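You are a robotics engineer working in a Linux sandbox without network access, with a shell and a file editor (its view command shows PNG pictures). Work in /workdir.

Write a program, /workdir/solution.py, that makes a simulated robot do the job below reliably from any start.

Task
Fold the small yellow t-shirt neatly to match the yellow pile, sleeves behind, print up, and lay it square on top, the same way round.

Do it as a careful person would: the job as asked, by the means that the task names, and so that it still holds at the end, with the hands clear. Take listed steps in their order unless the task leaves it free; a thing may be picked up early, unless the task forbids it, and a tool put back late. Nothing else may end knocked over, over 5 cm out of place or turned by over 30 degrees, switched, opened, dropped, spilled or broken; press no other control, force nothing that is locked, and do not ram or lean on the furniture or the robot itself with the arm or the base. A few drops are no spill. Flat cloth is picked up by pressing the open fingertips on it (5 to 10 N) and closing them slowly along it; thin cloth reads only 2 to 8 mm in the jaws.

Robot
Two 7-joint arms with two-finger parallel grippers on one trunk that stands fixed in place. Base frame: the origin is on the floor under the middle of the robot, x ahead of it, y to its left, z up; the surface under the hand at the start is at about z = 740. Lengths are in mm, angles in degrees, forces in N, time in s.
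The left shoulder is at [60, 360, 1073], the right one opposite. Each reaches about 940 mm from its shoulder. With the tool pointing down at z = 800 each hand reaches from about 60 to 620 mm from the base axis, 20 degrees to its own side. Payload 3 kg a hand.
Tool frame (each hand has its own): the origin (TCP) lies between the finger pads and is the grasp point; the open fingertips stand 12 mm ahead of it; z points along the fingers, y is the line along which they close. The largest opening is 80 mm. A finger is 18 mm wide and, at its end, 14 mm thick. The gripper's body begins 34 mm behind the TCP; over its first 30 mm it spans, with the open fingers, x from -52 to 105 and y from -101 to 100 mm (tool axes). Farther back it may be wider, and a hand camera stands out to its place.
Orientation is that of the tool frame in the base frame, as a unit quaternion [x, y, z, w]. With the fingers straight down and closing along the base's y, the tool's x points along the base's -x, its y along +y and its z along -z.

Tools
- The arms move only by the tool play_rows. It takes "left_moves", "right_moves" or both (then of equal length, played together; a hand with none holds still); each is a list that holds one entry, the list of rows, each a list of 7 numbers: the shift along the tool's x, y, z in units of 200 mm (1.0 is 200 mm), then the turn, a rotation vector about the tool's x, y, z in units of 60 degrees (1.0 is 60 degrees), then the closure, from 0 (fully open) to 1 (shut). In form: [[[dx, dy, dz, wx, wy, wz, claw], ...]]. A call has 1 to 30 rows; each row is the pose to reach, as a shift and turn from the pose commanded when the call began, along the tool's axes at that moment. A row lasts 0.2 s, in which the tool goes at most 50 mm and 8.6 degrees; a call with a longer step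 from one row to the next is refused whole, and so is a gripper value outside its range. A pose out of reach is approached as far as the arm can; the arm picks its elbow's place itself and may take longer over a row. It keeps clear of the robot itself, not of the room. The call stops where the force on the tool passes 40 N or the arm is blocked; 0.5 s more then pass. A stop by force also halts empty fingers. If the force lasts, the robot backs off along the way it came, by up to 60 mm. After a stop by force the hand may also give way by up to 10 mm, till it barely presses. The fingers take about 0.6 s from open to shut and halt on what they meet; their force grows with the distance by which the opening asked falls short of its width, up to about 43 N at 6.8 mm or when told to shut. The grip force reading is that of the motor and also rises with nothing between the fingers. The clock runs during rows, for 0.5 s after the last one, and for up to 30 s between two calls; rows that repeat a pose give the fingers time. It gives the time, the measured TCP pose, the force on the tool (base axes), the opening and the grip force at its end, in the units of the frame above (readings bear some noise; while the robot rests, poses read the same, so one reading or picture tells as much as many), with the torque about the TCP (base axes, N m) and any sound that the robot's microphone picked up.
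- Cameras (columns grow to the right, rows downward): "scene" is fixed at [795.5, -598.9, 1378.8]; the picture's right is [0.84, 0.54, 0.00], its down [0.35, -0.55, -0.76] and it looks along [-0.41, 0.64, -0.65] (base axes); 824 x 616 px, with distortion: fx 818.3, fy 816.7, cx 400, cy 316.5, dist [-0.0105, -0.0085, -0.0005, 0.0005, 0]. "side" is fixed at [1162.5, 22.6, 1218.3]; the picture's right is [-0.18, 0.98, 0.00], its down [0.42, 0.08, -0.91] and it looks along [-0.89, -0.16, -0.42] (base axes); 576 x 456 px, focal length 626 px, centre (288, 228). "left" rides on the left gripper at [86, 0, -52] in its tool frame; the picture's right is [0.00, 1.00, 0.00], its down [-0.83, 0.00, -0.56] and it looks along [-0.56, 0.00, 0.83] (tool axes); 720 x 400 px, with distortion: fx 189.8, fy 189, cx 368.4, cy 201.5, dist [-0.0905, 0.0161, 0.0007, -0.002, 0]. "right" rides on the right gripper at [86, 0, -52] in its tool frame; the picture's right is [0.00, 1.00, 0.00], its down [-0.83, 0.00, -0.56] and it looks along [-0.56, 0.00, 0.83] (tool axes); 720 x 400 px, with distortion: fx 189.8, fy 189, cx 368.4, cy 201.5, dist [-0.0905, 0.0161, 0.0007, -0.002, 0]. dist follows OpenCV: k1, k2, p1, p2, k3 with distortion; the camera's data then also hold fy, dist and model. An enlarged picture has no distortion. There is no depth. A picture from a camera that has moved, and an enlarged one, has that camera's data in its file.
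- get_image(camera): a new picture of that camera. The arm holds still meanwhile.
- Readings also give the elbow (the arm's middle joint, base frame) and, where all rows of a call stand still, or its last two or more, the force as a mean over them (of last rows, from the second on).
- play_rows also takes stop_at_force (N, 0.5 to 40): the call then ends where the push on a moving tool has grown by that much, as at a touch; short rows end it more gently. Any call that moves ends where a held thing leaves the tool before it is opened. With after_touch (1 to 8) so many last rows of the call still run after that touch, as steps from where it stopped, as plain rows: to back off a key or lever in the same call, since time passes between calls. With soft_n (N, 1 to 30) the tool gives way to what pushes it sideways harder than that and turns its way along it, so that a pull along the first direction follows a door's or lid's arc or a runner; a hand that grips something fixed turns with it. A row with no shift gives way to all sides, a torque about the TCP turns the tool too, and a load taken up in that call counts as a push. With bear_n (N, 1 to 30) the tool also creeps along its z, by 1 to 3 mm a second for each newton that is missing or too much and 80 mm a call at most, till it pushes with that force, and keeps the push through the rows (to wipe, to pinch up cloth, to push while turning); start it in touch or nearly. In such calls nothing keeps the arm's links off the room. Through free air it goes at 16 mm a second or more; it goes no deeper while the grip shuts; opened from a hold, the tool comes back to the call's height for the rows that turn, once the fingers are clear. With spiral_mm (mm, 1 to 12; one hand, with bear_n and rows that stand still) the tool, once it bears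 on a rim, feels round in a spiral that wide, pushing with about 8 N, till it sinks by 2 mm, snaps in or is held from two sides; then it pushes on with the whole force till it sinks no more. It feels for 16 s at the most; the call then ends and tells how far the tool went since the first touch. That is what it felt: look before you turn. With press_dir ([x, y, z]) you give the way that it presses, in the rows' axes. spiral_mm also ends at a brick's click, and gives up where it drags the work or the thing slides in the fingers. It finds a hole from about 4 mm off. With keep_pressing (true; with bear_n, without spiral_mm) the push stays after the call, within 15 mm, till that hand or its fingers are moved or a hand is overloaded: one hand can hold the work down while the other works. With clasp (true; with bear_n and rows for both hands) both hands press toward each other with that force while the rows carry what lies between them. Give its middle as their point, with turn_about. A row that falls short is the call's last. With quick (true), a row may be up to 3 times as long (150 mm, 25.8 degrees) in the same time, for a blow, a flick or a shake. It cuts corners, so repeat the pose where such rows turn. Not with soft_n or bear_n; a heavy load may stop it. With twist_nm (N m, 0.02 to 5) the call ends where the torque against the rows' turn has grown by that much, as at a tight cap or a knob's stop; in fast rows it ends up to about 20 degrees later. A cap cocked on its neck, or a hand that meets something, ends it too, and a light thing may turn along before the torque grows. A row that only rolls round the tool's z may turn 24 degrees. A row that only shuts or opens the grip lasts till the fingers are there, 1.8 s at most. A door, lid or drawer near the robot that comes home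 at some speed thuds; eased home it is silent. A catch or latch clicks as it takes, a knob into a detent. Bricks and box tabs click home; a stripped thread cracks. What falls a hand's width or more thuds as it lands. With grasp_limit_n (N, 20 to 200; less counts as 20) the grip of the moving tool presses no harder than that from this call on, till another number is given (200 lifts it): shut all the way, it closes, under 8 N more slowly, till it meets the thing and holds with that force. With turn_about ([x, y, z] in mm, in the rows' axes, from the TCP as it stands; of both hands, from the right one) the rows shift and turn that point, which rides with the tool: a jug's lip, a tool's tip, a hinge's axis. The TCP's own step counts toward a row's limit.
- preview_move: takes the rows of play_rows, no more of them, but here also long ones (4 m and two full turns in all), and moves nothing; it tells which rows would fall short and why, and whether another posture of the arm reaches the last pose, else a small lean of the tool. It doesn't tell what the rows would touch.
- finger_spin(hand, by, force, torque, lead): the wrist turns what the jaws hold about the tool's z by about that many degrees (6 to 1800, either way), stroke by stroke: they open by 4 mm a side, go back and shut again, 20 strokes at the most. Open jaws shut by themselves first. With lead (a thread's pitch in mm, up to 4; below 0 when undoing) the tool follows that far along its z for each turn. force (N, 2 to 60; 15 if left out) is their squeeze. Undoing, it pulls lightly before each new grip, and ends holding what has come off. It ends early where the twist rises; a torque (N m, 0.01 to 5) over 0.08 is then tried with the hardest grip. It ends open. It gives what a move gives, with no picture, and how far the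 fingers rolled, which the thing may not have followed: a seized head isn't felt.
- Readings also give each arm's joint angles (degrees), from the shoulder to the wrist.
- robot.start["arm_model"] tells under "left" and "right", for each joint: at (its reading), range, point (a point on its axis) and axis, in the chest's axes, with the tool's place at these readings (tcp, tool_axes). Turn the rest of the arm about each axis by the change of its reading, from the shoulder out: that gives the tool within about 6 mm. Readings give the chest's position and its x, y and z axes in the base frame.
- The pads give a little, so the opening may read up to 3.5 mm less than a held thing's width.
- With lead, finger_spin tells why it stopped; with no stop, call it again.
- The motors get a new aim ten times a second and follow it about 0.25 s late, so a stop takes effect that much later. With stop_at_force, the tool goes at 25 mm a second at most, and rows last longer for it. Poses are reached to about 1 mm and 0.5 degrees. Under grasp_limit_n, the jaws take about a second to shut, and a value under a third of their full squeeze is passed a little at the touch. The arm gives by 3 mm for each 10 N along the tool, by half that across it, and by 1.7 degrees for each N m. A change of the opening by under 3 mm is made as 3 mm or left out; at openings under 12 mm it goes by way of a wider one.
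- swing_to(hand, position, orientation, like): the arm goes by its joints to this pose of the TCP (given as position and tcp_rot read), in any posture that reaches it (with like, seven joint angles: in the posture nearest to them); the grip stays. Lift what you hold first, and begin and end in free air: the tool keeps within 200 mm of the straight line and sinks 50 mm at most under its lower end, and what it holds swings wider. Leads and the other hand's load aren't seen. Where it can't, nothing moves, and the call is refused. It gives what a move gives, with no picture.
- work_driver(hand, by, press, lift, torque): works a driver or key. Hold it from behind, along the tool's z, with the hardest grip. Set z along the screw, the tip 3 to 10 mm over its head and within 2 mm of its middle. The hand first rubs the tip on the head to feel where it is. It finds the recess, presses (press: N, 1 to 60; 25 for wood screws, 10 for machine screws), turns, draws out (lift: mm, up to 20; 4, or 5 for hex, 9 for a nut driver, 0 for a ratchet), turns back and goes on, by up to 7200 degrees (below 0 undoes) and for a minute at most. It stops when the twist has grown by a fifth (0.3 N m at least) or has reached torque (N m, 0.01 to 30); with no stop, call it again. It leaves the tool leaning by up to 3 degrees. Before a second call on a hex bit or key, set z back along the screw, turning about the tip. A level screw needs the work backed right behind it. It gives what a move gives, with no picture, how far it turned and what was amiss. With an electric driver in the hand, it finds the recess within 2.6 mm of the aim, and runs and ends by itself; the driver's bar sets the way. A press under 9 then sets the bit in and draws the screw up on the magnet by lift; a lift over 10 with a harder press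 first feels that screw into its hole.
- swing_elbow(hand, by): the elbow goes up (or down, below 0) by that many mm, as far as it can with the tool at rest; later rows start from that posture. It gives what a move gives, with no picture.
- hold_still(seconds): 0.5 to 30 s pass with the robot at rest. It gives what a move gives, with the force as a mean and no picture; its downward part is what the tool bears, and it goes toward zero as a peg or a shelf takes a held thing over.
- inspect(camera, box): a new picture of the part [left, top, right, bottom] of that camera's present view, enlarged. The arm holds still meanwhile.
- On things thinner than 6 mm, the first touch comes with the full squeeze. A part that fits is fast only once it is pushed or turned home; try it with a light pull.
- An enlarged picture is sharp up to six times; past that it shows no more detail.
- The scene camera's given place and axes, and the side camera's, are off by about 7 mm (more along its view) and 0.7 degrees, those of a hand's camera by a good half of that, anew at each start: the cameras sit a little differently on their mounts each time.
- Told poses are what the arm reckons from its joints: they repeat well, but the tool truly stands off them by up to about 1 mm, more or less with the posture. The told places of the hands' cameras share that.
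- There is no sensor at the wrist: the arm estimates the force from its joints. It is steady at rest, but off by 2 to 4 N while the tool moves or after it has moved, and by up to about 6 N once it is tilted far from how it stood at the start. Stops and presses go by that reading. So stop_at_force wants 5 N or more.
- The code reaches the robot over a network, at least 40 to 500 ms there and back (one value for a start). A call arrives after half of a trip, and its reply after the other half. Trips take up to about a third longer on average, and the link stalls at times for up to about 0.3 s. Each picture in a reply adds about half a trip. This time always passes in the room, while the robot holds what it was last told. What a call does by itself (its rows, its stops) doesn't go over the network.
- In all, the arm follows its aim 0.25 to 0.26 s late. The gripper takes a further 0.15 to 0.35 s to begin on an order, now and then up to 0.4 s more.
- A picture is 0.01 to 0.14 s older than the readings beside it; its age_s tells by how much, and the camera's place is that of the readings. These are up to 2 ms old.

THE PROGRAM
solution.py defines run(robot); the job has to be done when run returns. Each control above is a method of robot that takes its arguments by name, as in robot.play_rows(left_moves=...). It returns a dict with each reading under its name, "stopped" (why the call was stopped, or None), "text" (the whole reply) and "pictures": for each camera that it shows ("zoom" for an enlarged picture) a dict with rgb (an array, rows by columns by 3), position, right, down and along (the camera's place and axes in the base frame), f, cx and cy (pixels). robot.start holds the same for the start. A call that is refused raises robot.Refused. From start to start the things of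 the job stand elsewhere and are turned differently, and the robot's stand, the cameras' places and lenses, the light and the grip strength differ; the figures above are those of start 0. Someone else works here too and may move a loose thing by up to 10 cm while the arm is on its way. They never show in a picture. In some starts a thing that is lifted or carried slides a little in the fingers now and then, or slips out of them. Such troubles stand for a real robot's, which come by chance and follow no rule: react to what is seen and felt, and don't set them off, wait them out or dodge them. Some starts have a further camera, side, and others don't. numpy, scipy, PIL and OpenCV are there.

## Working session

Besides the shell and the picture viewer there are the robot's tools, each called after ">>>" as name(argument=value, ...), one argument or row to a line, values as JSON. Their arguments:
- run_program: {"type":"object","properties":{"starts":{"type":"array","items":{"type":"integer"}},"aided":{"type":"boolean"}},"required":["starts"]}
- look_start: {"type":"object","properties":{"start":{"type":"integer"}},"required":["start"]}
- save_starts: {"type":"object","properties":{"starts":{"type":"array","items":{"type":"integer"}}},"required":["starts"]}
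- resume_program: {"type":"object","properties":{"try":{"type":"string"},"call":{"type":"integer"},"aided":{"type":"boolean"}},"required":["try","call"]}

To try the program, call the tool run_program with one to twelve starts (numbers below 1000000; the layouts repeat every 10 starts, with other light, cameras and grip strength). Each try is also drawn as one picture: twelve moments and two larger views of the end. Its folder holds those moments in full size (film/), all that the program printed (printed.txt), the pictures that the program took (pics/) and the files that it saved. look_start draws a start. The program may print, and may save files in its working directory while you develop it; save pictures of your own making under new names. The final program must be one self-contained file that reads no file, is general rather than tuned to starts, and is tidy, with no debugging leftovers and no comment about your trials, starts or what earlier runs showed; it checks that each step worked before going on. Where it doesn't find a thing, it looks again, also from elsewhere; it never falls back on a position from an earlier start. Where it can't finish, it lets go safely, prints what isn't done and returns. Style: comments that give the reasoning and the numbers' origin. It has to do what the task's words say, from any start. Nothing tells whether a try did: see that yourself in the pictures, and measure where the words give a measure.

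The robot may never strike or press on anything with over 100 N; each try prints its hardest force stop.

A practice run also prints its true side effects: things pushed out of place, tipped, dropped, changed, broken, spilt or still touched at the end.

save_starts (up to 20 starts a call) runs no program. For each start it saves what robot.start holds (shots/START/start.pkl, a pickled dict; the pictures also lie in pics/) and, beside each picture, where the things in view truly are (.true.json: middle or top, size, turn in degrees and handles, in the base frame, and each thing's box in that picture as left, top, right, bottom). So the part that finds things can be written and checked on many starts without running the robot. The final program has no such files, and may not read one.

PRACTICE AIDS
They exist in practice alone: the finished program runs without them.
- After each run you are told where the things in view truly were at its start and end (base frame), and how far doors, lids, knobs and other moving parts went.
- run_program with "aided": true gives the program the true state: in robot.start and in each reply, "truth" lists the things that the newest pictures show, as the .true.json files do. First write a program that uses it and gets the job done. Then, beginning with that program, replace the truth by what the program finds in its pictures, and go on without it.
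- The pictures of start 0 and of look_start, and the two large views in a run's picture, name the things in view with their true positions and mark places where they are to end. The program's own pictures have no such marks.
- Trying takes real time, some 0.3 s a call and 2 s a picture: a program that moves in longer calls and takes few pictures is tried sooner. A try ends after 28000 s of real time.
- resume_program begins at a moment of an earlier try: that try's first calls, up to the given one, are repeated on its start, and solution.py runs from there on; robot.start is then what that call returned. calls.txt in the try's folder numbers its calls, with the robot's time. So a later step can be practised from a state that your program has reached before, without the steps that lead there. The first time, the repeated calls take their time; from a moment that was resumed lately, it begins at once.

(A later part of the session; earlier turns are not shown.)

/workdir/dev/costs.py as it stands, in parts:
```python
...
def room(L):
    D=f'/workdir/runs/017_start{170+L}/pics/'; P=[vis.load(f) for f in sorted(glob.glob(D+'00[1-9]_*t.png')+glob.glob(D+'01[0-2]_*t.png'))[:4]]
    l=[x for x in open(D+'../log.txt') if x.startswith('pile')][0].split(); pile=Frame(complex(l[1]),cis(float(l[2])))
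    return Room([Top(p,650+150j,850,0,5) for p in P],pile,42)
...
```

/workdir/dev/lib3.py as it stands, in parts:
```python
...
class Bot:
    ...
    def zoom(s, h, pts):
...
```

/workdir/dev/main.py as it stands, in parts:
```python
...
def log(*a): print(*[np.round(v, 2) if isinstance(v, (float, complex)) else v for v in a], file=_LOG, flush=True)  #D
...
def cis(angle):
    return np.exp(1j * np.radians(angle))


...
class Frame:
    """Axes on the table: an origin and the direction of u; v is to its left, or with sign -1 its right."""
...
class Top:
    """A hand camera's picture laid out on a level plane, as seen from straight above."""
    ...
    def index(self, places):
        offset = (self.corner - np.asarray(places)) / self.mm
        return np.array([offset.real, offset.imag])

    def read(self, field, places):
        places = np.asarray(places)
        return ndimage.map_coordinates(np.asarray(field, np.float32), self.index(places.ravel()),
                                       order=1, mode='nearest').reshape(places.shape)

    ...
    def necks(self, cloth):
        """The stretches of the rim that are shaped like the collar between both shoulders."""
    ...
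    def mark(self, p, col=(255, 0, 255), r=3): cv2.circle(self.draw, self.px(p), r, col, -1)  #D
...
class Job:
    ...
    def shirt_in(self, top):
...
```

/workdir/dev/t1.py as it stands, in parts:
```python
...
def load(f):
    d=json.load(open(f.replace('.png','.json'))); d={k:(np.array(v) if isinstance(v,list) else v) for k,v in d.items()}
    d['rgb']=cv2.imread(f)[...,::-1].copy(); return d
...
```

```bash
cd /workdir; sed -n 1130,1450p dev/main.py
```

```text
        spread = first.places - first.places.mean()
        over = held.mean() + 0.3 * (self.shirt - held.mean()) + spread * unit(3 * unit((held[0] - held[1]) / spread[0]) + 1)
        self.room.last_plan, self.let_go_at = plan.mark, way[-1].places
        self.arms.carry([Stop(over, 0.6 * first.heights, speed=45)] + way, loose=1)

    def grips_at(self, top, cloth, corners):
        """Places 20 in from these corners of the cloth."""
        spots = top.places[cloth]
        return self.room.off_pile(np.array([end + 20 * tip(spots, -np.abs(spots - end))[1] for end in corners]))

    # -- opening the shirt out

    def take_heap(self):
        """Take a little cloth from the top of the heap, which stands about 100 high."""
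        top = self.look(self.shirt, 220, 420, 60)
        cloth = self.shirt_in(top)
        place = top.places.flat[top.outside(cloth).argmin()]
        top.mark(place); save('heap', top.draw)  #D
        hand = min(HANDS, key=lambda h: abs(place - SHOULDER[h]))
        _, yaw, lean = self.stance(hand, place, 1j * unit(place - SHOULDER[hand]))
        ways = self.arms.approach({OTHER[hand]: parked(OTHER[hand]), hand: to(place, 150, yaw, lean, 56)})
        ways[hand] += [to(height=70), to(gap=0), to(height=95)]
        self.arms.move((48, 48, 25), **ways)
        if self.arms.has_cloth(hand):
            self.arms.holding.add(hand)

    def take_from_pile(self):
        pile = self.room.pile
        hand = min(HANDS, key=lambda h: abs(pile.origin - SHOULDER[h]))
        outward = unit(pile.origin - SHOULDER[hand])
        self.arms.pinch({hand: (pile(-40), deg(outward), 0)}, 60, self.room.pile_height)
        self.shirt = pile.origin

    def take_corner(self, top, cloth):
        """Take a corner that sticks out and can be pinched; not one that was just held to no avail."""
        spots = top.places[cloth][::5]
        merit = np.abs(spots - spots.mean()) / 25 - sum(6 / (1 + wall(np.abs(spots - z) - 110, 20)) for z in self.let_go_at)
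        hand, cost = min(((hand, self.room.pinch_cost(hand, spots) - merit) for hand in HANDS), key=lambda o: o[1].min())
        end, inward = tip(spots, -cost)
        log('corner', hand, end); top.mark(end, (0, 255, 255), 5); save('corner', top.draw)  #D
        self.take_tip(hand, end, inward)

    def take_tip(self, hand, end, inward):
        place = complex(self.room.off_pile(end + 22 * inward))
        if self.room.pinch_cost(hand, place) > 3 * FEASIBLE:
            raise Mishap('no hand can pinch the shirt where it lies')
        self.arms.pinch({hand: self.stance(hand, place, inward, 60)}, 60)

    def trail(self, hand):
        """Let the shirt hang from one hand, trail it onto the table and give a view of its tail."""
        arms, other = self.arms, OTHER[hand]
        end, way = self.room.plan_trail(hand, self.shirt)
        start, target = end - 480 * way, end - 330 * way
        # Jaws that close along the way leave the cloth free to lie down on either face.
        yaw = min(deg(way) + np.arange(-270, 271, 180), key=lambda y: abs(y - deg(end - SHOULDER[hand])))
        over = within_reach(hand, arms.place(hand) + 0.6 * (self.shirt - arms.place(hand)))
        if other in arms.holding:
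            arms.release(other)
        arms.move(**arms.approach({other: parked(other)}), **{
            hand: [to(), to(arms.place(hand) + 0.3 * (over - arms.place(hand)), max(arms.height(hand), 200)),
                   to(over, 560, (yaw + arms.yaw(hand)) / 2, 0)]})
        arms.move((48, 48, 44), **{hand: [to(start, 530, yaw), to(end - 70 * way, 90), to(end)],
                                   other: [to(), viewing(other, target - 100 * way, 480), viewing(other, target - 50 * way, 480)]})
        return self.snap(other, target, 260)

    def take_ends(self):
        """Hand the shirt on from tail to tail, until the hands hold its longest stretch."""
        arms, room = self.arms, self.room
        for turn in range(5):
            hand = min(arms.holding, key=lambda h: abs(arms.place(h) - SHOULDER[h]))
            top = self.trail(hand)
            spots, held = top.places[self.shirt_in(top)], arms.place(hand)
            hindrance = np.minimum(*[room.pinch_cost(h, spots) for h in HANDS])
            end, inward = tip(spots, np.abs(spots - held) - 8 * np.maximum(hindrance - 2 * FEASIBLE, 0))
            length, self.shirt = abs(end - held), (end + held) / 2
            log('TAIL', turn, length); top.mark(end); top.text('%.0f' % length); save('tail', top.draw)  #D
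            costs = {h: room.pinch_cost(h, end + 22 * inward) + (h == hand) for h in HANDS}
            # From a sleeve to the far hem corner is 500; the grip and the rise to the hand use
            # up about 40 of that, and a tail that has landed in a bunch up to 70 more.
            if (length > 390 - 60 * (turn > 2) and costs[OTHER[hand]] < 2 * FEASIBLE
                    and clash_cost((held, end)[::SIDE[hand]], (90, 15)[::SIDE[hand]]) < FEASIBLE):
                self.take_tip(OTHER[hand], end, inward)
                return length
            arms.release(hand)
            self.take_tip(min(HANDS, key=costs.get), end, inward)
        raise Mishap("the shirt doesn't hang free")

    def lay_by_ends(self, length):
        plan = self.room.plan_ends(length)
        self.follow(plan, plan.stops)
        self.shirt, self.laid_by, self.hemward, self.setbacks = plan.frame(200 - 135j), 'ends', plan.frame.way(-1j), 0
        self.unseen_print = [True, False]

    def ends_shown(self, top, cloth):
        """The neck and the hem, where they show.  A true neck's flaw is under 3, or little more if
        the print is under it; other edges begin at 3.  Many an edge looks like a hem, so that
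        must lie where the neck or the last lay says it does.
        """
        bands = top.bands(cloth)
        necks = [neck for neck in sorted(top.necks(cloth), key=lambda neck: neck.flaw)
                 if neck.flaw < (5 if any(abs(band.origin - neck.frame(BAND)) < 22 for band in bands) else 3.2)][:1]
        hems = [hem for hem in top.hems(cloth) if hem.flaw < 11 and (
            dot(hem.frame.axis, self.hemward) > 0.9 or any(abs(hem.frame.origin - neck.frame.origin) < 50 for neck in necks))]
        return [('neck', neck) for neck in necks] + [('hem', hem) for hem in hems]

    def flatten(self, top, cloth):
        """Hang the shirt by its shoulders or its hem and lay it down; False if neither can be taken.

        The far end comes to lie flat.  The held end does too, unless the shirt is turned over.
        """
        options = []
        for end, edge in self.ends_shown(top, cloth):
            places = self.grips_at(top, cloth, edge.places)
            faces = [True] if top.print_up(edge.frame, cloth) else self.unseen_print if end == 'hem' else [False]
            for hand, print_up in product(HANDS, faces):
                cost = self.pair_cost(hand, places)
                log('  end', end, np.round(places), 'flaw', edge.flaw, 'cost', cost, hand, 'print up', print_up)  #D
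                for turn_over in (False, True) if end == 'neck' else (not print_up,):
                    if cost < 3 * FEASIBLE:
                        plan = self.room.plan_flat(end, hand, turn_over, print_up != turn_over)
                        merit = cost + plan.cost + turn_over / 2 + edge.flaw / 10 + (end == self.laid_by) + 2 * (end == 'neck')
                        options += [(merit, end, hand, places, edge, plan, print_up != turn_over)] * (plan.cost < 4 * FEASIBLE)
        if not options:
            return False
        _, end, hand, places, edge, plan, print_up = min(options, key=lambda option: option[0])
        [top.mark(z, (255, 255, 255), 5) for z in places]; top.text('%.1f %s%s' % (edge.flaw, 'UP' if top.print_up(edge.frame, cloth) else 'DOWN', ' turn' * (plan.frame.sign < 0)), 2); save(end, top.draw)  #D
        self.pinch_pair(hand, places, edge.frame.axis, 30)
        self.follow(plan, plan.stops)
        self.shirt, self.laid_by, self.hemward = plan.frame(200 - 170j), end, plan.frame.way(1j if end == 'hem' else -1j)
        self.unseen_print = [print_up and end == 'neck']
        return True

    # -- folding

    def drape(self, creases, errors=0):
        """Take the shirt by the best of these creases and drape it; gives the strip's frame, with v
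        toward that crease, or None if none is within reach.  `errors` tell how far out the crease lies.
        """
        options = []
        for crease, hand in ((crease, hand) for crease in creases for hand in HANDS):
            cost = self.pair_cost(hand, crease.places, crease.frame.way(1j))
            if cost < 2 * FEASIBLE:
                plan = self.room.plan_drape(hand, -crease.frame.sign)
                log('  page', hand, crease.frame.sign, crease.flaw, cost, plan.cost)  #D
                options += [(cost + plan.cost + 8 * crease.flaw, crease, plan)] * (plan.cost < 3 * FEASIBLE)
        if not options:
            return None
        _, crease, plan = min(options, key=lambda option: option[0])
        self.pinch_pair(plan.hand, crease.places, crease.frame.way(1j))
        # Most of this crease's error is made up for by the next, so that the width comes out right.
        self.follow(plan, draping(2 * CREASES.imag + 0.3 * errors))
        strip = Frame(plan.frame(-2j * crease_at(WAIST)), plan.frame.axis, crease.frame.sign)
        self.shirt = strip(200)
        return strip

    def measure_strip(self, planned):
        """The strip's frame (by its print), its two edges at some u, its print's slant and its flaw."""
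        top = self.look(planned(200), 250, 430, 10)
        cloth = self.shirt_in(top)
        spots, bands = top.places[cloth], top.bands(cloth)
        if not bands:
            save('strip', top.draw)  #D
            raise Mishap('the print is not up')
        local, us = planned.local(spots), np.arange(60, 340, 20)
        axis = unit(planned.way(1 + 1j * np.polyfit(us, [edges(local, u).mean() for u in us], 1)[0]))
        frame = Frame(bands[0].origin - BAND * axis, axis, planned.sign)
        local, us = frame.local(spots), np.array([35, 80, 130, WAIST, 290, 365])
        sides = us[:, None] + 1j * np.array([edges(local, u) for u in us])
        slant = planned.sign * deg((bands[0].axis / axis) ** 2) / 2
        excess, ends = np.diff(sides.imag)[:, 0] - 2 * crease_at(us), np.percentile(local.real, [0.1, 99.9])
        flaws = excess.max() / 18, -excess[:4].min() / 18, abs(sides.imag[:3].mean()) / 15, abs(slant) / 9, (ends[1] - 402) / 30
        log('STRIP', planned.local(frame.origin), deg(axis / planned.axis), 'slant', slant, 'ends', ends, 'sides', sides.imag.T.round().tolist(), 'excess', excess.round(), 'flaws', np.array(flaws)); top.poly(frame(mirrored([-13 + 85j, 402 + 78j]))); top.text(str(excess.round())); save('strip', top.draw)  #D
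        return frame, sides, slant, max(flaws)

    def perfect_strip(self, planned):
        """While the strip is faulty, keep its better crease and make the other anew."""
        frame, sides, slant, flaw = self.measure_strip(planned)
        for lenience in (1, 1.2):
            if flaw < lenience:
                break
            distances = np.abs(sides.imag)
            better = np.abs(distances - crease_at(sides.real)).mean(0).argmin()
            turned = Frame(frame.origin, frame.axis, frame.sign * (1 if better else -1))
            errors = np.interp(CREASES.real, sides.real[:, 0], distances[:, better]) - CREASES.imag
            log('REDO', better, errors)  #D
            planned = self.drape([Edge(turned(CREASES + 1j * (errors - 6)), turned, 0)], errors)
            if not planned:
                break
            frame, sides, slant, flaw = self.measure_strip(planned)
        if flaw > 1.5:
            raise Mishap("the sides don't fold evenly")
        return frame, sides, slant

    def stack(self, frame, sides, slant):
        """Take the strip across its middle and trail it onto the pile, hem half under."""
        arms, pile, floor = self.arms, self.room.pile, self.room.pile_height
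        # Along the lettering, so that a sheared strip hangs square; 18 in from its edges.
        across = sides[3].imag + [18, -18]
        held = frame(WAIST + 1j * across.mean() + 1j * (across - across.mean()) * cis(slant))[::int(frame.sign)]
        leftward, middle = unit(held[0] - held[1]), held.mean()
        apart = np.array([1, -1]) * abs(held[0] - middle)
        log('waist cost', float(self.room.waist_cost(held)))  #D
        if self.room.waist_cost(held) > 4 * FEASIBLE:
            raise Mishap("the hands can't take the strip")
        arms.pinch({hand: (place, deg(leftward / 1j) - 90 * SIDE[hand], lean)
                    for hand, place, lean in zip(HANDS, held, self.room.waist_leans(held))}, 50, 2, fresh=True)
        final = -1j * pile.axis

        def stop(u, height, gap=0, speed=22):
            return Stop(pile(u) + apart * final, floor + height, 0, gap, speed)

        turned = middle + apart * leftward * (final / leftward) ** 0.25
        self.pile_covered = True
        arms.carry([Stop(held, 110, speed=35), Stop(turned, floor + 255, speed=35), stop(-125, 262, speed=35)], APART + 6, loose=2)
        self.film()  #D
        arms.carry([stop(-132, 241), stop(-112, 209), stop(0, 103), stop(86, 38), stop(86, 32), stop(86, 32, 45),
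                    stop(106, 32, 45), stop(106, 150, 45, 40)], APART + 6)
        self.shirt = pile.origin

    def film(self):  #D
        for cam in ('scene', 'side'):  #D
            if cam in self.robot.start.get('pictures', {}): save(cam, self.robot.get_image(camera=cam)['pictures'][cam]['rgb'])  #D

    def check_stack(self):
        """How far the shirt on the pile is from neat; 1 is as much as may pass."""
        pile = self.room.pile
        top = self.look(pile.origin, 190, 420, self.room.pile_height + 15)
        cloth = top.cloth()
        if cloth is None or not top.bands(cloth):
            return np.inf
        local, band = pile.local(top.places[cloth]), top.bands(cloth)[0]
        ends, sides = np.percentile(local.real, [0.1, 99.9]), np.percentile(local.imag, [0.1, 99.9])
        rims = np.array([edges(local, u) for u in np.arange(-70, 71, 20)])
        flaws = (np.abs(ends - np.array([-1, 1]) * PILE_LENGTH / 2).max() / 20, np.abs(np.abs(sides) - PILE_WIDTH / 2).max() / 20,
                 abs(np.ptp(ends) - PILE_LENGTH) / 18, abs(np.ptp(sides) - PILE_WIDTH) / 20,
                 np.abs(sides - np.median(rims, axis=0)).max() / 14, abs(pile.local(band.origin).imag - sides.mean()) / 18,
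                 abs(deg((band.axis / pile.axis) ** 2)) / 2 / 9)
        log('END', ends, sides, 'size', np.ptp(ends).round(), np.ptp(sides).round(), 'band', np.round(pile.local(band.origin)), 'flaws', np.array(flaws), 'top', self.arms.truth and self.arms.truth['top_z']); top.poly(pile(FOLDED)); top.text('%.0fx%.0f %.1f' % (np.ptp(ends), np.ptp(sides), max(flaws))); save('end', top.draw); self.film()  #D
        return max(flaws)

    # -- the whole

    def attempt(self, number):
        arms = self.arms
        if not arms.holding:
            self.survey((0, 120j, -120j, -100)[number % 4])
            if number == 0:
                self.take_heap()
        while arms.reading['t'] < TIME_LIMIT:
            if arms.holding:
                self.lay_by_ends(self.take_ends())
            top = self.look(self.shirt, 320, 520)
            try:
                cloth = self.shirt_in(top)
            except Lost:
                if not self.pile_covered or abs(self.shirt - self.room.pile.origin) > 250:
                    raise
                self.take_from_pile()
                continue
            # The longer it takes, the less exacting is the choice.
            lenience = 1 + arms.reading['t'] / 2000
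            creases = [crease for crease in top.creases(cloth, self.to_pile(top)) if crease.flaw < lenience]
            if creases: save('crease', top.draw)  #D
            planned = self.setbacks < 7 and self.drape(creases)
            if planned:
                strip = self.perfect_strip(planned)
                self.room.put_pile(self.find_pile(self.room.pile.origin, self.room.pile_height))
                self.stack(*strip)
                if self.check_stack() < 1:
                    return True
                self.take_from_pile()
                continue
            self.setbacks += 1
            if self.setbacks > 5 or not self.flatten(top, cloth):
                self.take_corner(top, cloth)
        return False

    def let_go(self):
        """Put the shirt back where it last lay, and take the hands away."""
        arms = self.arms
        for hand in sorted(arms.holding, key=lambda h: -abs(self.shirt - SHOULDER[h])):
            if len(arms.holding) == 1 and arms.height(hand) > 120:
                arms.move(**arms.approach({OTHER[hand]: parked(OTHER[hand])}))
                arms.move(**{hand: [to(within_reach(hand, self.shirt)), to(height=110)]})
            arms.release(hand)
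        order = sorted(HANDS, key=lambda hand: SIDE[hand] * arms.place(hand).imag)
        arms.move(**arms.approach({hand: parked(hand) for hand in order}))

    def recover(self, again):
        """After a mishap a hand that still holds the shirt goes on with it, unless that has just failed."""
        self.arms.take_stock()
        self.setbacks += 1
        if self.room:
            self.room.avoid_last_plan()
        if again:
            try:
                self.let_go()
            except Mishap:
                self.arms.take_stock()


def run(robot):
    job, done, failed_at = Job(robot), False, -np.inf
    for number in range(20):
        try:
            done = job.attempt(number)
        except SystemExit: return  #D
        except Mishap as mishap:
            print('Starting over:', mishap)
            log('MISHAP', mishap)  #D
            job.recover(job.arms.reading['t'] < failed_at + 20)
            failed_at = job.arms.reading['t']
        if done or job.arms.reading['t'] > TIME_LIMIT:
            break
    job.recover(True)
    print('The shirt lies folded on the pile.' if done else 'Not done: the shirt is not folded and on the pile.')
```

```bash
cd /workdir; ls runs | tail -14; for d in runs/018_*; do echo "== $d"; awk '/^  t=/{t=$1} /^(lay|MISHAP|REDO|EMPTY|WEDGED|corner)/{printf "%s %s %s %s; ", t,$1,$2,($1=="lay"?$3:"")} /^TAIL/{printf "T%d ",$3} /^STRIP/{sub(/.*excess/,""); printf "STRIP %s; ",$0} /^END/{printf "%s; ",$0}' $d/log.txt; echo; done; cat dev/seq.py; cat dev/mkset.py; cat dev/tcrease.py
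```

```text
017_start181
017_start187
018_start183
018_start186
018_start190
018_start191
018_start192
018_start193
018_start194
018_start195
018_start196
018_start197
018_start198
018_start199
== runs/018_start183
T234 T416 t=62.7 lay ends 10.64; t=108.3 lay neck 6.33; t=123.2 corner left ; T365 T317 T301 T364 T360 t=254.8 MISHAP the ; T338 T344 T384 T393 t=352.7 lay ends 11.0; t=369.3 corner left ; T419 t=402.8 lay ends 10.62; 
== runs/018_start186
T270 T435 t=60.8 lay ends 7.61; t=98.6 lay neck 5.53; t=114.0 corner left ; T362 T396 t=160.5 lay ends 8.02; t=176.5 corner right ; T456 t=206.8 lay ends 7.89; t=248.7 lay neck 19.43; t=278.1 lay hem 22.74; t=309.7 EMPTY {'right': ; t=316.0 EMPTY {'right': ; t=316.0 MISHAP the ; T444 t=338.4 lay ends 7.7; t=376.6 lay neck 5.53; t=391.6 corner left ; 
== runs/018_start190
T228 T369 T356 T409 t=129.4 lay ends 1.28; t=179.7 lay neck 0.86; t=221.8 lay neck 0.86; t=233.0 MISHAP the ; t=281.1 lay hem 1.29; t=315.2 lay drape 0.95; STRIP  [-14.  -9.  -4.   4.   5.  -7.] flaws [0.3 0.8 0.3 0.8 1.1]; t=343.3 REDO 0 ; t=357.2 lay drape 0.9; STRIP  [-2. -4. -7.  2. 14. 20.] flaws [1.1 0.4 0.6 0.5 1. ]; t=392.9 MISHAP stopped ; 
== runs/018_start191
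T243 T412 t=55.8 lay ends 1.97; t=72.3 corner left ; T387 T342 T387 T405 t=160.1 lay ends 1.94; t=202.7 lay neck 0.89; t=223.2 corner right ; T394 t=254.6 lay ends 1.89; t=293.4 lay neck 0.89; t=320.5 MISHAP stopped ; t=360.4 lay hem 2.68; t=408.1 lay hem 2.68; 
== runs/018_start192
T259 T424 t=68.6 lay ends 1.8; t=84.9 corner right ; T418 t=118.1 lay ends 1.78; t=167.4 lay neck 0.92; t=185.2 corner left ; T422 t=227.2 lay ends 1.79; t=244.4 corner left ; T324 T398 t=303.4 lay ends 1.72; t=334.7 lay neck 0.92; t=352.0 corner left ; T394 t=393.2 lay ends 1.71; t=409.8 corner left ; 
== runs/018_start193
T247 T399 t=63.0 lay ends 11.23; t=111.1 lay neck 6.4; t=137.3 lay hem 14.94; t=171.1 lay hem 16.84; t=179.5 MISHAP stopped ; t=183.1 MISHAP the ; t=186.5 MISHAP the ; t=188.0 MISHAP the ; t=189.6 MISHAP the ; t=191.1 MISHAP the ; t=192.7 MISHAP the ; t=194.2 MISHAP the ; t=195.7 MISHAP the ; t=197.3 MISHAP the ; t=198.8 MISHAP the ; t=200.3 MISHAP the ; t=201.9 MISHAP the ; t=203.4 MISHAP the ; t=204.9 MISHAP the ; t=206.5 MISHAP the ; t=208.0 MISHAP the ; t=209.6 MISHAP the ; t=211.1 MISHAP the ; t=212.6 MISHAP the ; 
== runs/018_start194
T254 T380 T359 T406 t=112.2 lay ends 1.9; t=127.7 corner left ; T336 T407 t=179.3 lay ends 1.9; t=196.5 corner left ; T408 t=225.5 lay ends 1.91; t=240.7 corner right ; T443 t=273.0 lay ends 2.07; t=312.6 lay neck 0.97; t=348.6 lay hem 3.88; t=384.6 lay drape 4.78; STRIP  [-3. -2. -6. -1.  5.  5.] flaws [0.3 0.3 1.  0.4 0.6]; t=409.6 REDO 1 ; t=419.4 lay drape 4.78; STRIP  [-5. -7. -9. -3.  4. 10.] flaws [0.6 0.5 0.8 0.3 0.7]; 
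== runs/018_start195
T307 T433 t=60.4 lay ends 1.36; t=95.7 lay neck 0.49; t=127.0 lay drape 1.19; STRIP  [ 1.  4.  5.  9. 15. 19.] flaws [ 1.  -0.1  0.2  0.1  0.6]; t=147.6 REDO 0 ; t=161.8 lay drape 1.52; STRIP  [11. 11. 13. 15. 17. 21.] flaws [ 1.2 -0.6  0.7  0.   0.6]; END [-100.4  113.4] [-92.8 112. ] size 214.0 205.0 band (24+19j) flaws [0.5 1.  0.5 1.1 0.6 0.5 0.4] top 821.0; T318 T430 t=274.0 lay ends 1.35; t=293.9 corner left ; T441 t=327.7 lay ends 1.4; t=357.7 lay neck 0.49; t=394.0 lay hem 0.79; 
== runs/018_start196
T253 T409 t=52.0 lay ends 7.85; t=90.3 lay hem 7.98; t=95.3 MISHAP the ; T457 t=124.8 lay ends 8.17; t=166.2 lay neck 18.23; t=193.4 lay hem 22.72; t=229.7 lay hem 8.22; t=256.4 lay hem 23.03; t=281.7 MISHAP the ; t=295.0 corner right ; T400 t=322.8 lay ends 7.98; t=342.4 corner right ; T450 t=369.9 lay ends 8.01; t=409.2 lay neck 5.56; 
== runs/018_start197
T234 T450 t=59.1 MISHAP stopped ; T442 t=86.4 lay ends 1.16; t=129.3 lay neck 1.43; t=138.8 MISHAP the ; t=173.3 lay drape 0.6; STRIP  [3. 8. 2. 4. 7. 9.] flaws [ 0.5 -0.1  0.1  0.1  0.6]; END [-97.8 121. ] [-103.1   98.8] size 219.0 202.0 band (36-3j) flaws [0.7 0.6 0.2 0.9 0.4 0.  0.5] top 817.0; 
== runs/018_start198
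T230 T434 t=55.5 lay ends 1.52; t=93.4 lay hem 3.19; t=139.3 lay hem 6.25; t=173.3 lay neck 3.86; t=208.5 lay hem 6.25; t=237.7 lay drape 5.41; STRIP  [-3. -1.  1.  5. -1.  3.] flaws [0.3 0.2 0.  0.3 0.5]; END [-115.   101.7] [-99. 119.] size 217.0 218.0 band (17+6j) flaws [0.5 1.4 0.3 1.7 0.8 0.3 0.1] top 815.0; T338 T419 t=372.3 lay ends 1.47; t=390.1 corner right ; 
== runs/018_start199
T216 T425 t=66.2 lay ends 0.92; t=107.0 lay hem 0.87; t=118.0 MISHAP the ; t=155.3 lay drape 0.78; STRIP  [-17. -14. -12.  -8.  -3.  -1.] flaws [-0.1  1.   0.5  0.4  0.5]; END [-104.2  112.8] [-83.2 103.2] size 217.0 186.0 band (30+7j) flaws [0.3 0.6 0.3 0.2 0.6 0.1 0.3] top 821.0; 
import sys,glob,os,re,cv2,numpy as np
# usage: seq.py RUN size cols starts... : the overview pictures of each start in order
run,size,cols=sys.argv[1],int(sys.argv[2]),int(sys.argv[3]); T=[]
for s in sys.argv[4:]:
    for f in sorted(glob.glob(f'/workdir/runs/{run}_start{s}/v*.jpg'),key=lambda f:int(re.findall(r'/v(\d+)_',f)[0])):
        n=os.path.basename(f)[1:-4]; im=cv2.imread(f)
        if im.shape[0]!=im.shape[1] or not re.search(os.environ.get('P','side|hem|corner|crease|lost|moved'),n): continue
        k=im.shape[0]//16; im=cv2.resize(im[k:-k,k:-k],(size,size),interpolation=cv2.INTER_AREA) if os.environ.get('C') else cv2.resize(im,(size,size),interpolation=cv2.INTER_AREA)
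        cv2.putText(im,s+' '+n,(3,14),0,.5,(0,0,255),2); T.append(im)
T+=[np.zeros_like(T[0])]*(-len(T)%cols)
cv2.imwrite('/workdir/w/m.png',np.vstack([np.hstack(T[i:i+cols]) for i in range(0,len(T),cols)])); print(len(T))
import sys,os,glob,pickle,ast; sys.path.insert(0,'/workdir/dev'); os.chdir('/workdir/w')
import numpy as np, vis, main as M
from main import *
class R: pass
def job(pile):
    j=M.Job.__new__(M.Job); j.room=R(); j.room.pile=pile; j.room.pile_height=42; return j
if __name__=='__main__':
  S=[]
  for d in sorted(sum([glob.glob(f'/workdir/runs/{r}_*') for r in sys.argv[1:]],[])):
    L=open(d+'/log.txt').read().split('\n'); l=[x for x in L if x.startswith('pile')][0].split(); pile=Frame(complex(l[1]),cis(float(l[2])))
    T=[ast.literal_eval(x[9:]) for x in L if x.startswith('   truth')]; last=None
    for f in sorted(glob.glob(d+'/pics/*zoom.png')):
        p=vis.load(f); h=p['position'][2]-740
        if not (500<h<545 or 425<h<436 or 450<h<470): continue
        t=Top(p,600+100j,650,4,5); c=t.cloth(without=job(pile).pile_in(t,20))
        if c is None: continue
        mid=t.places[c].mean(); t=Top(p,mid,380,4,1.5); c=t.cloth(without=job(pile).pile_in(t,20))
        if c is None: continue
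        o=t.outside(c); P=[np.array([complex(*q[:2]) for q in x['own_corners']+[x['neck']]]) for x in T]
        k=int(np.argmin([np.maximum(t.read(o,q),0).sum()+np.abs(t.read(o,q)).min()+.3*abs(q.mean()-mid)+.15*np.abs(t.read(o,q)).mean() for q in P]))
        if last==tuple(P[k]): continue
        last=tuple(P[k]); S.append(dict(f=f,name=d.split('start')[1]+'-'+os.path.basename(f)[:3],mid=mid,pile=(pile.origin,pile.axis),truth=P[k],h=h))
  pickle.dump(S,open('/workdir/w/set_%s.pkl'%'_'.join(sys.argv[1:]),'wb')); print(len(S))
import sys,os,pickle; sys.path.insert(0,'/workdir/dev')
from mkset import *
for s in pickle.load(open('/workdir/w/set_%s.pkl'%sys.argv[1],'rb')):
    if s['h']<500: continue
    t=Top(vis.load(s['f']),s['mid'],380,4,1.5); j=job(Frame(*s['pile'])); j.room.last_plan=None; T=s['truth']
    try: c=j.shirt_in(t)
    except Mishap: continue
    moved=j.pile_has_moved(t)
    C=[round(x.flaw,1) for x in t.creases(c,j.to_pile(t))]
    N=[round(x.flaw,1) for x in t.necks(c) if x.flaw<5]
    print(s['name'],'moved',moved,int(j._miss),'creases',C,'necks',N, 'hems',[round(h.flaw) for h in t.hems(c)])
```

```bash
cd /workdir; P='neck|hem|corner|crease' python3 dev/seq.py 018 320 6 190 191 192 194
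```

```text
30
```

View /workdir/w/m.png

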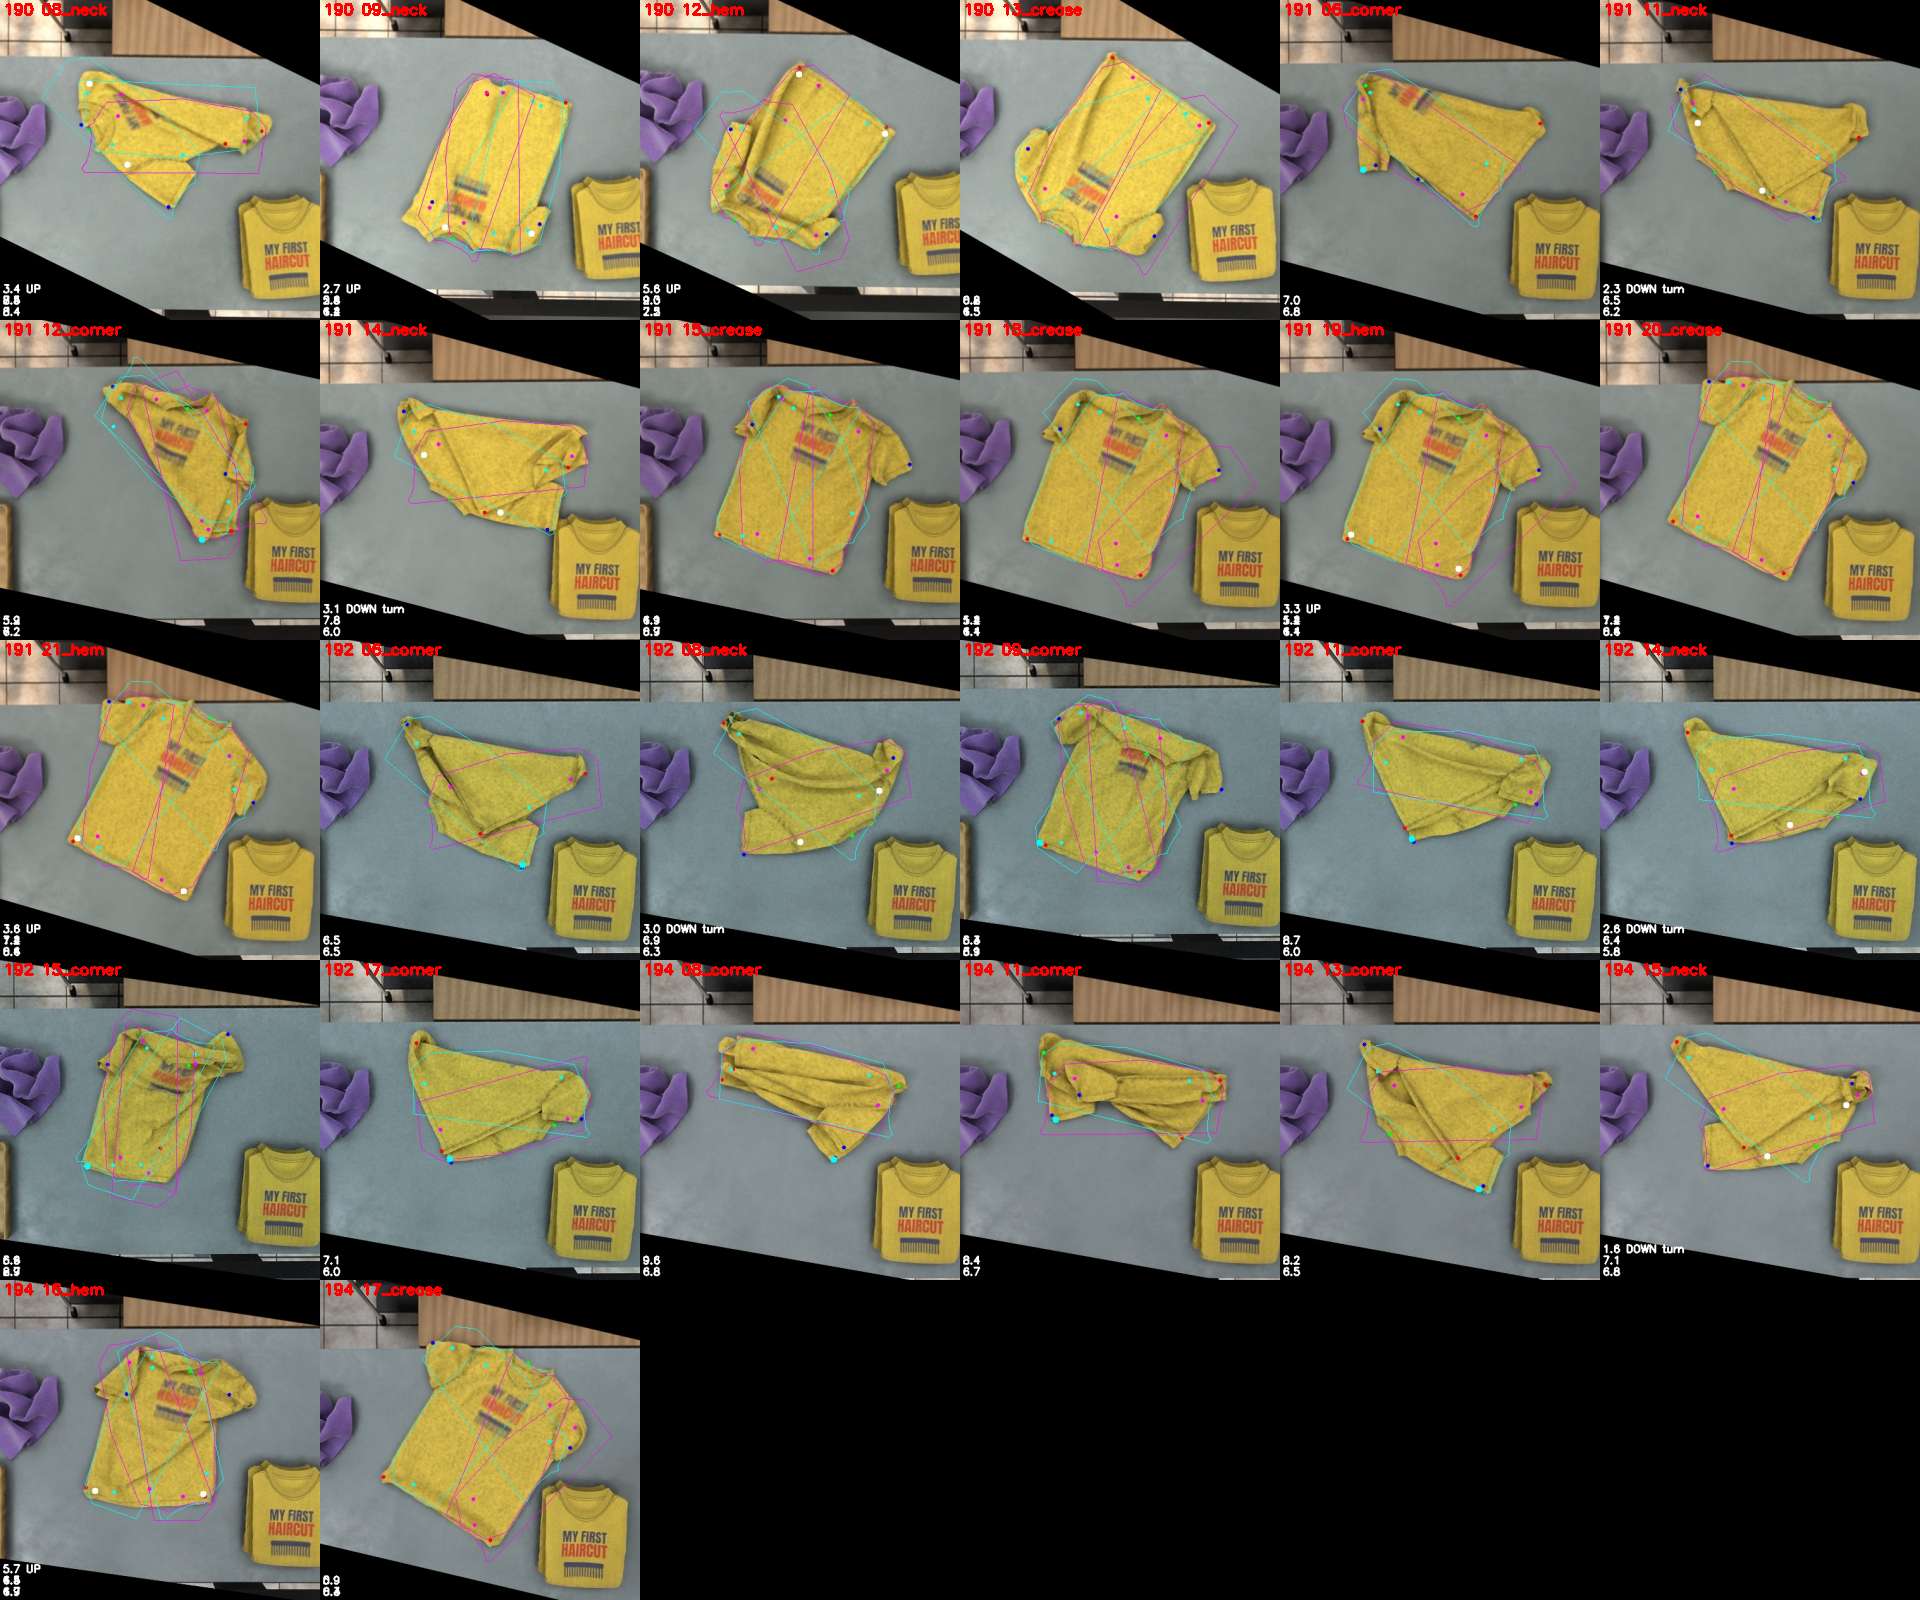

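```bash
cd /workdir; d=runs/018_start192; ls $d/pics | head -40; head -40 $d/calls.txt | cut -c1-150; grep -n -E '^(lay|   truth|TAIL|corner|pile)' $d/log.txt | cut -c1-200 | head -30; cat dev/vis.py | head -30; for r in 014 015 016 017; do d=$(ls -d runs/${r}_* | head -1); grep -h '^lay' $d/log.txt | head -4; done
```

```text
000_left.json
000_left.png
000_right.json
000_right.png
000_scene.json
000_scene.png
000_side.json
000_side.png
002_left.json
002_left.png
003_right.json
003_right.png
005_left.json
005_left.png
006_right.json
006_right.png
009_zoom.json
009_zoom.png
012_zoom.json
012_zoom.png
018_zoom.json
018_zoom.png
028_zoom.json
028_zoom.png
038_zoom.json
038_zoom.png
049_zoom.json
049_zoom.png
059_zoom.json
059_zoom.png
073_zoom.json
073_zoom.png
084_zoom.json
084_zoom.png
094_zoom.json
094_zoom.png
104_zoom.json
104_zoom.png
114_zoom.json
114_zoom.png
1 1.5 s play_rows
2 1.9 s get_image
3 2.2 s get_image
4 3.9 s play_rows
5 4.1 s get_image
6 4.7 s get_image
7 9.6 s play_rows
8 9.8 s inspect
9 17.1 s play_rows
10 17.4 s inspect
11 22.6 s play_rows
12 26.5 s play_rows
13 32.5 s play_rows
14 32.8 s inspect
15 35.0 s play_rows
16 41.0 s play_rows
17 46.7 s play_rows
18 47.6 s play_rows
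19 51.0 s play_rows
20 57.5 s play_rows
21 57.8 s inspect
22 61.6 s play_rows
23 67.5 s play_rows
24 68.6 s play_rows
25 77.2 s play_rows
26 79.6 s play_rows
27 84.9 s play_rows
28 85.1 s inspect
29 90.4 s play_rows
30 93.5 s swing_to
31 96.6 s play_rows
32 99.4 s play_rows
33 100.5 s play_rows
34 104.4 s play_rows
35 109.3 s play_rows
36 109.6 s inspect
37 114.1 s play_rows
38 117.2 s play_rows
39 118.1 s play_rows
40 127.0 s play_rows
5:   truth {'top_z': 841.0, 'own_corners': [[654.0, -68.0, 747.0], [679.0, -80.0, 741.0], [716.0, -166.0, 741.0], [700.0, 38.0, 741.0]], 'lies_open': 0.21, 'neck': [741.0, -57.0, 741.0]}
6:pile (372.77+4.75j) 174.77 2.6 42
8:   truth {'top_z': 841.0, 'own_corners': [[654.0, -68.0, 747.0], [679.0, -80.0, 741.0], [716.0, -166.0, 741.0], [700.0, 38.0, 741.0]], 'lies_open': 0.21, 'neck': [741.0, -57.0, 741.0]}
13:   truth {'top_z': 837.0, 'own_corners': [[637.0, 86.0, 748.0], [659.0, 116.0, 746.0], [619.0, 66.0, 741.0], [577.0, 210.0, 744.0]], 'lies_open': 0.26, 'neck': [700.0, 115.0, 742.0]}
14:TAIL 0 259.73
22:   truth {'top_z': 839.0, 'own_corners': [[496.0, 323.0, 742.0], [568.0, 119.0, 742.0], [617.0, 206.0, 741.0], [413.0, 509.0, 816.0]], 'lies_open': 0.39, 'neck': [533.0, 359.0, 742.0]}
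23:TAIL 1 424.93
28:lay ends 1.8 left (714+232j) 76.0 -1 start v -340.0 end 0.0
32:   truth {'top_z': 781.0, 'own_corners': [[504.0, 265.0, 766.0], [647.0, 16.0, 751.0], [423.0, 166.0, 746.0], [763.0, 439.0, 746.0]], 'lies_open': 0.55, 'neck': [557.0, 383.0, 743.0]}
36:corner right (430.51+164.66j)
45:   truth {'top_z': 838.0, 'own_corners': [[394.0, 261.0, 745.0], [486.0, 165.0, 760.0], [730.0, -4.0, 816.0], [570.0, 350.0, 753.0]], 'lies_open': 0.42, 'neck': [664.0, 178.0, 758.0]}
46:TAIL 0 418.95
51:lay ends 1.78 left (714+232j) 76.0 -1 start v -340.0 end 0.0
55:   truth {'top_z': 776.0, 'own_corners': [[767.0, 447.0, 751.0], [634.0, 332.0, 741.0], [684.0, 44.0, 748.0], [455.0, 398.0, 750.0]], 'lies_open': 0.62, 'neck': [499.0, 142.0, 749.0]}
73:lay neck 0.92 left (708+226j) 68.0 -1 start v -375.0 end 0.0
77:   truth {'top_z': 773.0, 'own_corners': [[445.0, 467.0, 742.0], [382.0, 245.0, 742.0], [577.0, 50.0, 748.0], [745.0, 435.0, 741.0]], 'lies_open': 0.77, 'neck': [661.0, 229.0, 753.0]}
84:corner left (450.38+480.68j)
94:   truth {'top_z': 841.0, 'own_corners': [[404.0, 503.0, 826.0], [440.0, 366.0, 741.0], [529.0, 127.0, 743.0], [580.0, 301.0, 741.0]], 'lies_open': 0.4, 'neck': [589.0, 228.0, 767.0]}
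95:TAIL 0 422.39
101:lay ends 1.79 left (714+232j) 76.0 -1 start v -340.0 end 0.0
105:   truth {'top_z': 778.0, 'own_corners': [[771.0, 449.0, 743.0], [518.0, 349.0, 754.0], [575.0, 37.0, 752.0], [484.0, 328.0, 747.0]], 'lies_open': 0.53, 'neck': [573.0, 86.0, 744.0]}
110:corner left (492.01+332.66j)
119:   truth {'top_z': 848.0, 'own_corners': [[618.0, 352.0, 771.0], [435.0, 513.0, 842.0], [486.0, 221.0, 743.0], [405.0, 504.0, 816.0]], 'lies_open': 0.3, 'neck': [457.0, 309.0, 742.0]}
120:TAIL 0 324.64
132:   truth {'top_z': 853.0, 'own_corners': [[521.0, 336.0, 742.0], [484.0, 198.0, 755.0], [657.0, -24.0, 799.0], [491.0, 186.0, 741.0]], 'lies_open': 0.37, 'neck': [637.0, 3.0, 743.0]}
133:TAIL 1 398.03
138:lay ends 1.72 left (714+232j) 76.0 -1 start v -340.0 end 0.0
142:   truth {'top_z': 774.0, 'own_corners': [[744.0, 438.0, 742.0], [499.0, 334.0, 758.0], [586.0, 28.0, 766.0], [481.0, 332.0, 741.0]], 'lies_open': 0.55, 'neck': [546.0, 82.0, 747.0]}
153:lay neck 0.92 left (708+226j) 68.0 -1 start v -375.0 end 0.0
157:   truth {'top_z': 795.0, 'own_corners': [[439.0, 459.0, 742.0], [485.0, 290.0, 742.0], [755.0, 130.0, 750.0], [683.0, 414.0, 767.0]], 'lies_open': 0.6, 'neck': [681.0, 222.0, 756.0]}
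import numpy as np,cv2,json,pickle
def load(f):
    p=json.load(open(f.replace('.png','.json'))); p={k:(np.array(v) if isinstance(v,list) else v) for k,v in p.items()}
    p['rgb']=cv2.imread(f)[...,::-1].copy(); return p
def project(p,X):
    d=np.asarray(X,float)-p['position']; z=d@p['along']; zz=np.maximum(z,1e-3)
    x=d@p['right']/zz; y=d@p['down']/zz
    ok=z>1
    if p.get('dist') is not None:
        k1,k2,p1,p2,k3=p['dist']; r2=x*x+y*y; ok=ok&(r2<6); g=1+r2*(k1+r2*(k2+r2*k3))
        x,y=x*g+2*p1*x*y+p2*(r2+2*x*x),y*g+p1*(r2+2*y*y)+2*p2*x*y
    return np.where(ok[...,None],np.stack([p['f']*x+p['cx'],p.get('fy',p['f'])*y+p['cy']],-1),-1e4)
def ortho(p,z=740,x0=150,x1=900,y0=-600,y1=1000,s=2):
    X,Y=np.meshgrid(np.arange(x1,x0,-s),np.arange(y1,y0,-s),indexing='ij')
    uv=project(p,np.stack([X,Y,np.full(X.shape,z)],-1)).astype(np.float32)
    return cv2.remap(p['rgb'],uv[...,0]-.5,uv[...,1]-.5,cv2.INTER_LINEAR)
lay 1.17 (708+52j) 80.0 170.0 335.0
lay 1.49 (348+244j) 72.0 -18.0 502.0
lay 1.49 (348+244j) 72.0 -18.0 502.0
lay 1.03 left (708+52j) -100.0 1 start v -335.0 short 0
lay 4.72 right (504+160j) 82.0 1.0 start v -275.0 short 0
lay 4.88 left (510+130j) -130.0 -1.0 start v -275.0 short 0
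lay 3.55 left (570+76j) -68.0 1.0 start v -275.0 short 0
lay ends 1.83 left (372+184j) -118.0 -1 start v -340.0 short 0
lay side 1.37 right (516+154j) 82.0 1.0 start v -275.0 short 0
lay drape 0.71 right (456-8j) 130.0 1.0 start v -250.0 short 0
lay ends 2.04 left (732+106j) -96.0 1 start v -340.0 end 0.0
lay side 2.46 left (540+160j) -110.0 -1.0 start v -275.0 end 186.0
lay side 2.46 left (540+160j) -110.0 -1.0 start v -275.0 end 186.0
lay ends 2.19 left (372+184j) -118.0 -1 start v -340.0 end 0.0
```

```bash
cd /workdir; cat > dev/lays.py <<'EOF'
import sys,os,glob,pickle,ast,re; sys.path.insert(0,'/workdir/dev'); os.chdir('/workdir/w')
import numpy as np, cv2, vis, main as M
from main import *
class R: pass
def job(pile):
    j=M.Job.__new__(M.Job); j.room=R(); j.room.pile=pile; j.room.pile_height=42; j.room.last_plan=None; return j
def collect(runs):
  S=[]
  for d in sorted(sum([glob.glob(f'/workdir/runs/{r}_*') for r in runs],[])):
    L=open(d+'/log.txt').read().split('\n')
    calls=[l.split() for l in open(d+'/calls.txt')]; ins=[float(c[1]) for c in calls if len(c)>3 and c[3]=='inspect']
    Z=sorted(glob.glob(d+'/pics/*zoom.png')); t=0; lay=None; pile=None; bad=False; tail=None
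    for i,l in enumerate(L):
        m=re.match(r'  t=([\d.]+)',l)
        if m: t=float(m[1])
        if l.startswith('pile'): w=l.split(); pile=(complex(w[1]),cis(float(w[2]))) if float(w[3])<9 else pile
        if l.startswith('MISHAP'): lay=None
        if l.startswith('lay '):
            w=l.split()
            try: lay=dict(kind=w[1],hand=w[3],mid=complex(w[4]),axis=cis(float(w[5])),sign=int(float(w[6])),start=float(w[9]),end=float(w[11]))
            except Exception: lay=None
        if l.startswith('TAIL') and tail is not None:
            tail['length']=float(l.split()[2]); S.append(tail); tail=None
        if l.startswith('   truth'):
            T=ast.literal_eval(l[9:]); k=int(np.argmin([abs(x-t-.3) for x in ins]))
            if k>=len(Z): continue
            base=dict(f=Z[k],name=d.split('start')[1]+'-%d'%t,pile=pile,truth=np.array([complex(*q[:2]) for q in T['own_corners']+[T['neck']]]),z=np.array([q[2] for q in T['own_corners']+[T['neck']]])-740)
            if lay: S.append({**lay,**base}); lay=None; tail=None
            else: tail={**base,'kind':'tail'}
  return S
def view(s,half=380):
    p=vis.load(s['f']); fr=Frame(s['mid']-200*s['axis'],s['axis'],s['sign']); j=job(Frame(*s['pile']))
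    t=Top(p,fr(200-150j),half,4,1.5); c=j.shirt_in(t); return t,c,fr,j
def canon(t,fr,size=260,draw=None):
    u,v=np.meshgrid(np.linspace(-100,500,size),np.linspace(80,-520,size)); idx=t.index(fr(u+1j*v)).astype(np.float32)
    return cv2.remap(t.draw,idx[1],idx[0],cv2.INTER_AREA)[...,::-1].copy()
def sheet(T,cols,name='m.png'):
    T=T+[np.zeros_like(T[0])]*(-len(T)%cols); cv2.imwrite('/workdir/w/'+name,np.vstack([np.hstack(T[i:i+cols]) for i in range(0,len(T),cols)]))
if __name__=='__main__':
    S=collect(sys.argv[1:]); pickle.dump(S,open('/workdir/w/lays.pkl','wb'))
    from collections import Counter; print(Counter(s['kind'] for s in S))
EOF
python3 dev/lays.py 016 017 018
cat > /tmp/a.py <<'EOF'
import sys; sys.path.insert(0,'/workdir/dev')
from lays import *
S=[s for s in pickle.load(open('lays.pkl','rb')) if s['kind']=='ends']; T=[]
for k,s in enumerate(S):
    try: t,c,fr,j=view(s)
    except Mishap: continue
    for z,col in zip(s['truth'],[(255,0,0)]*2+[(0,0,255)]*2+[(0,255,0)]): t.mark(z,col,5)
    N=sorted(t.necks(c),key=lambda n:n.flaw)[:1]
    for n in N: [t.mark(z,(255,255,255),5) for z in n.places]
    im=canon(t,fr,215); cv2.putText(im,'%d %s n%.1f'%(k,s['name'],N[0].flaw if N else 9),(2,12),0,.45,(0,0,255),1); T.append(im)
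print(len(T)); sheet(T,9)
EOF
python3 /tmp/a.py
```

```text
Counter({'tail': 183, 'ends': 88, 'side': 37, 'drape': 25, 'hem': 20, 'neck': 15})
88
```

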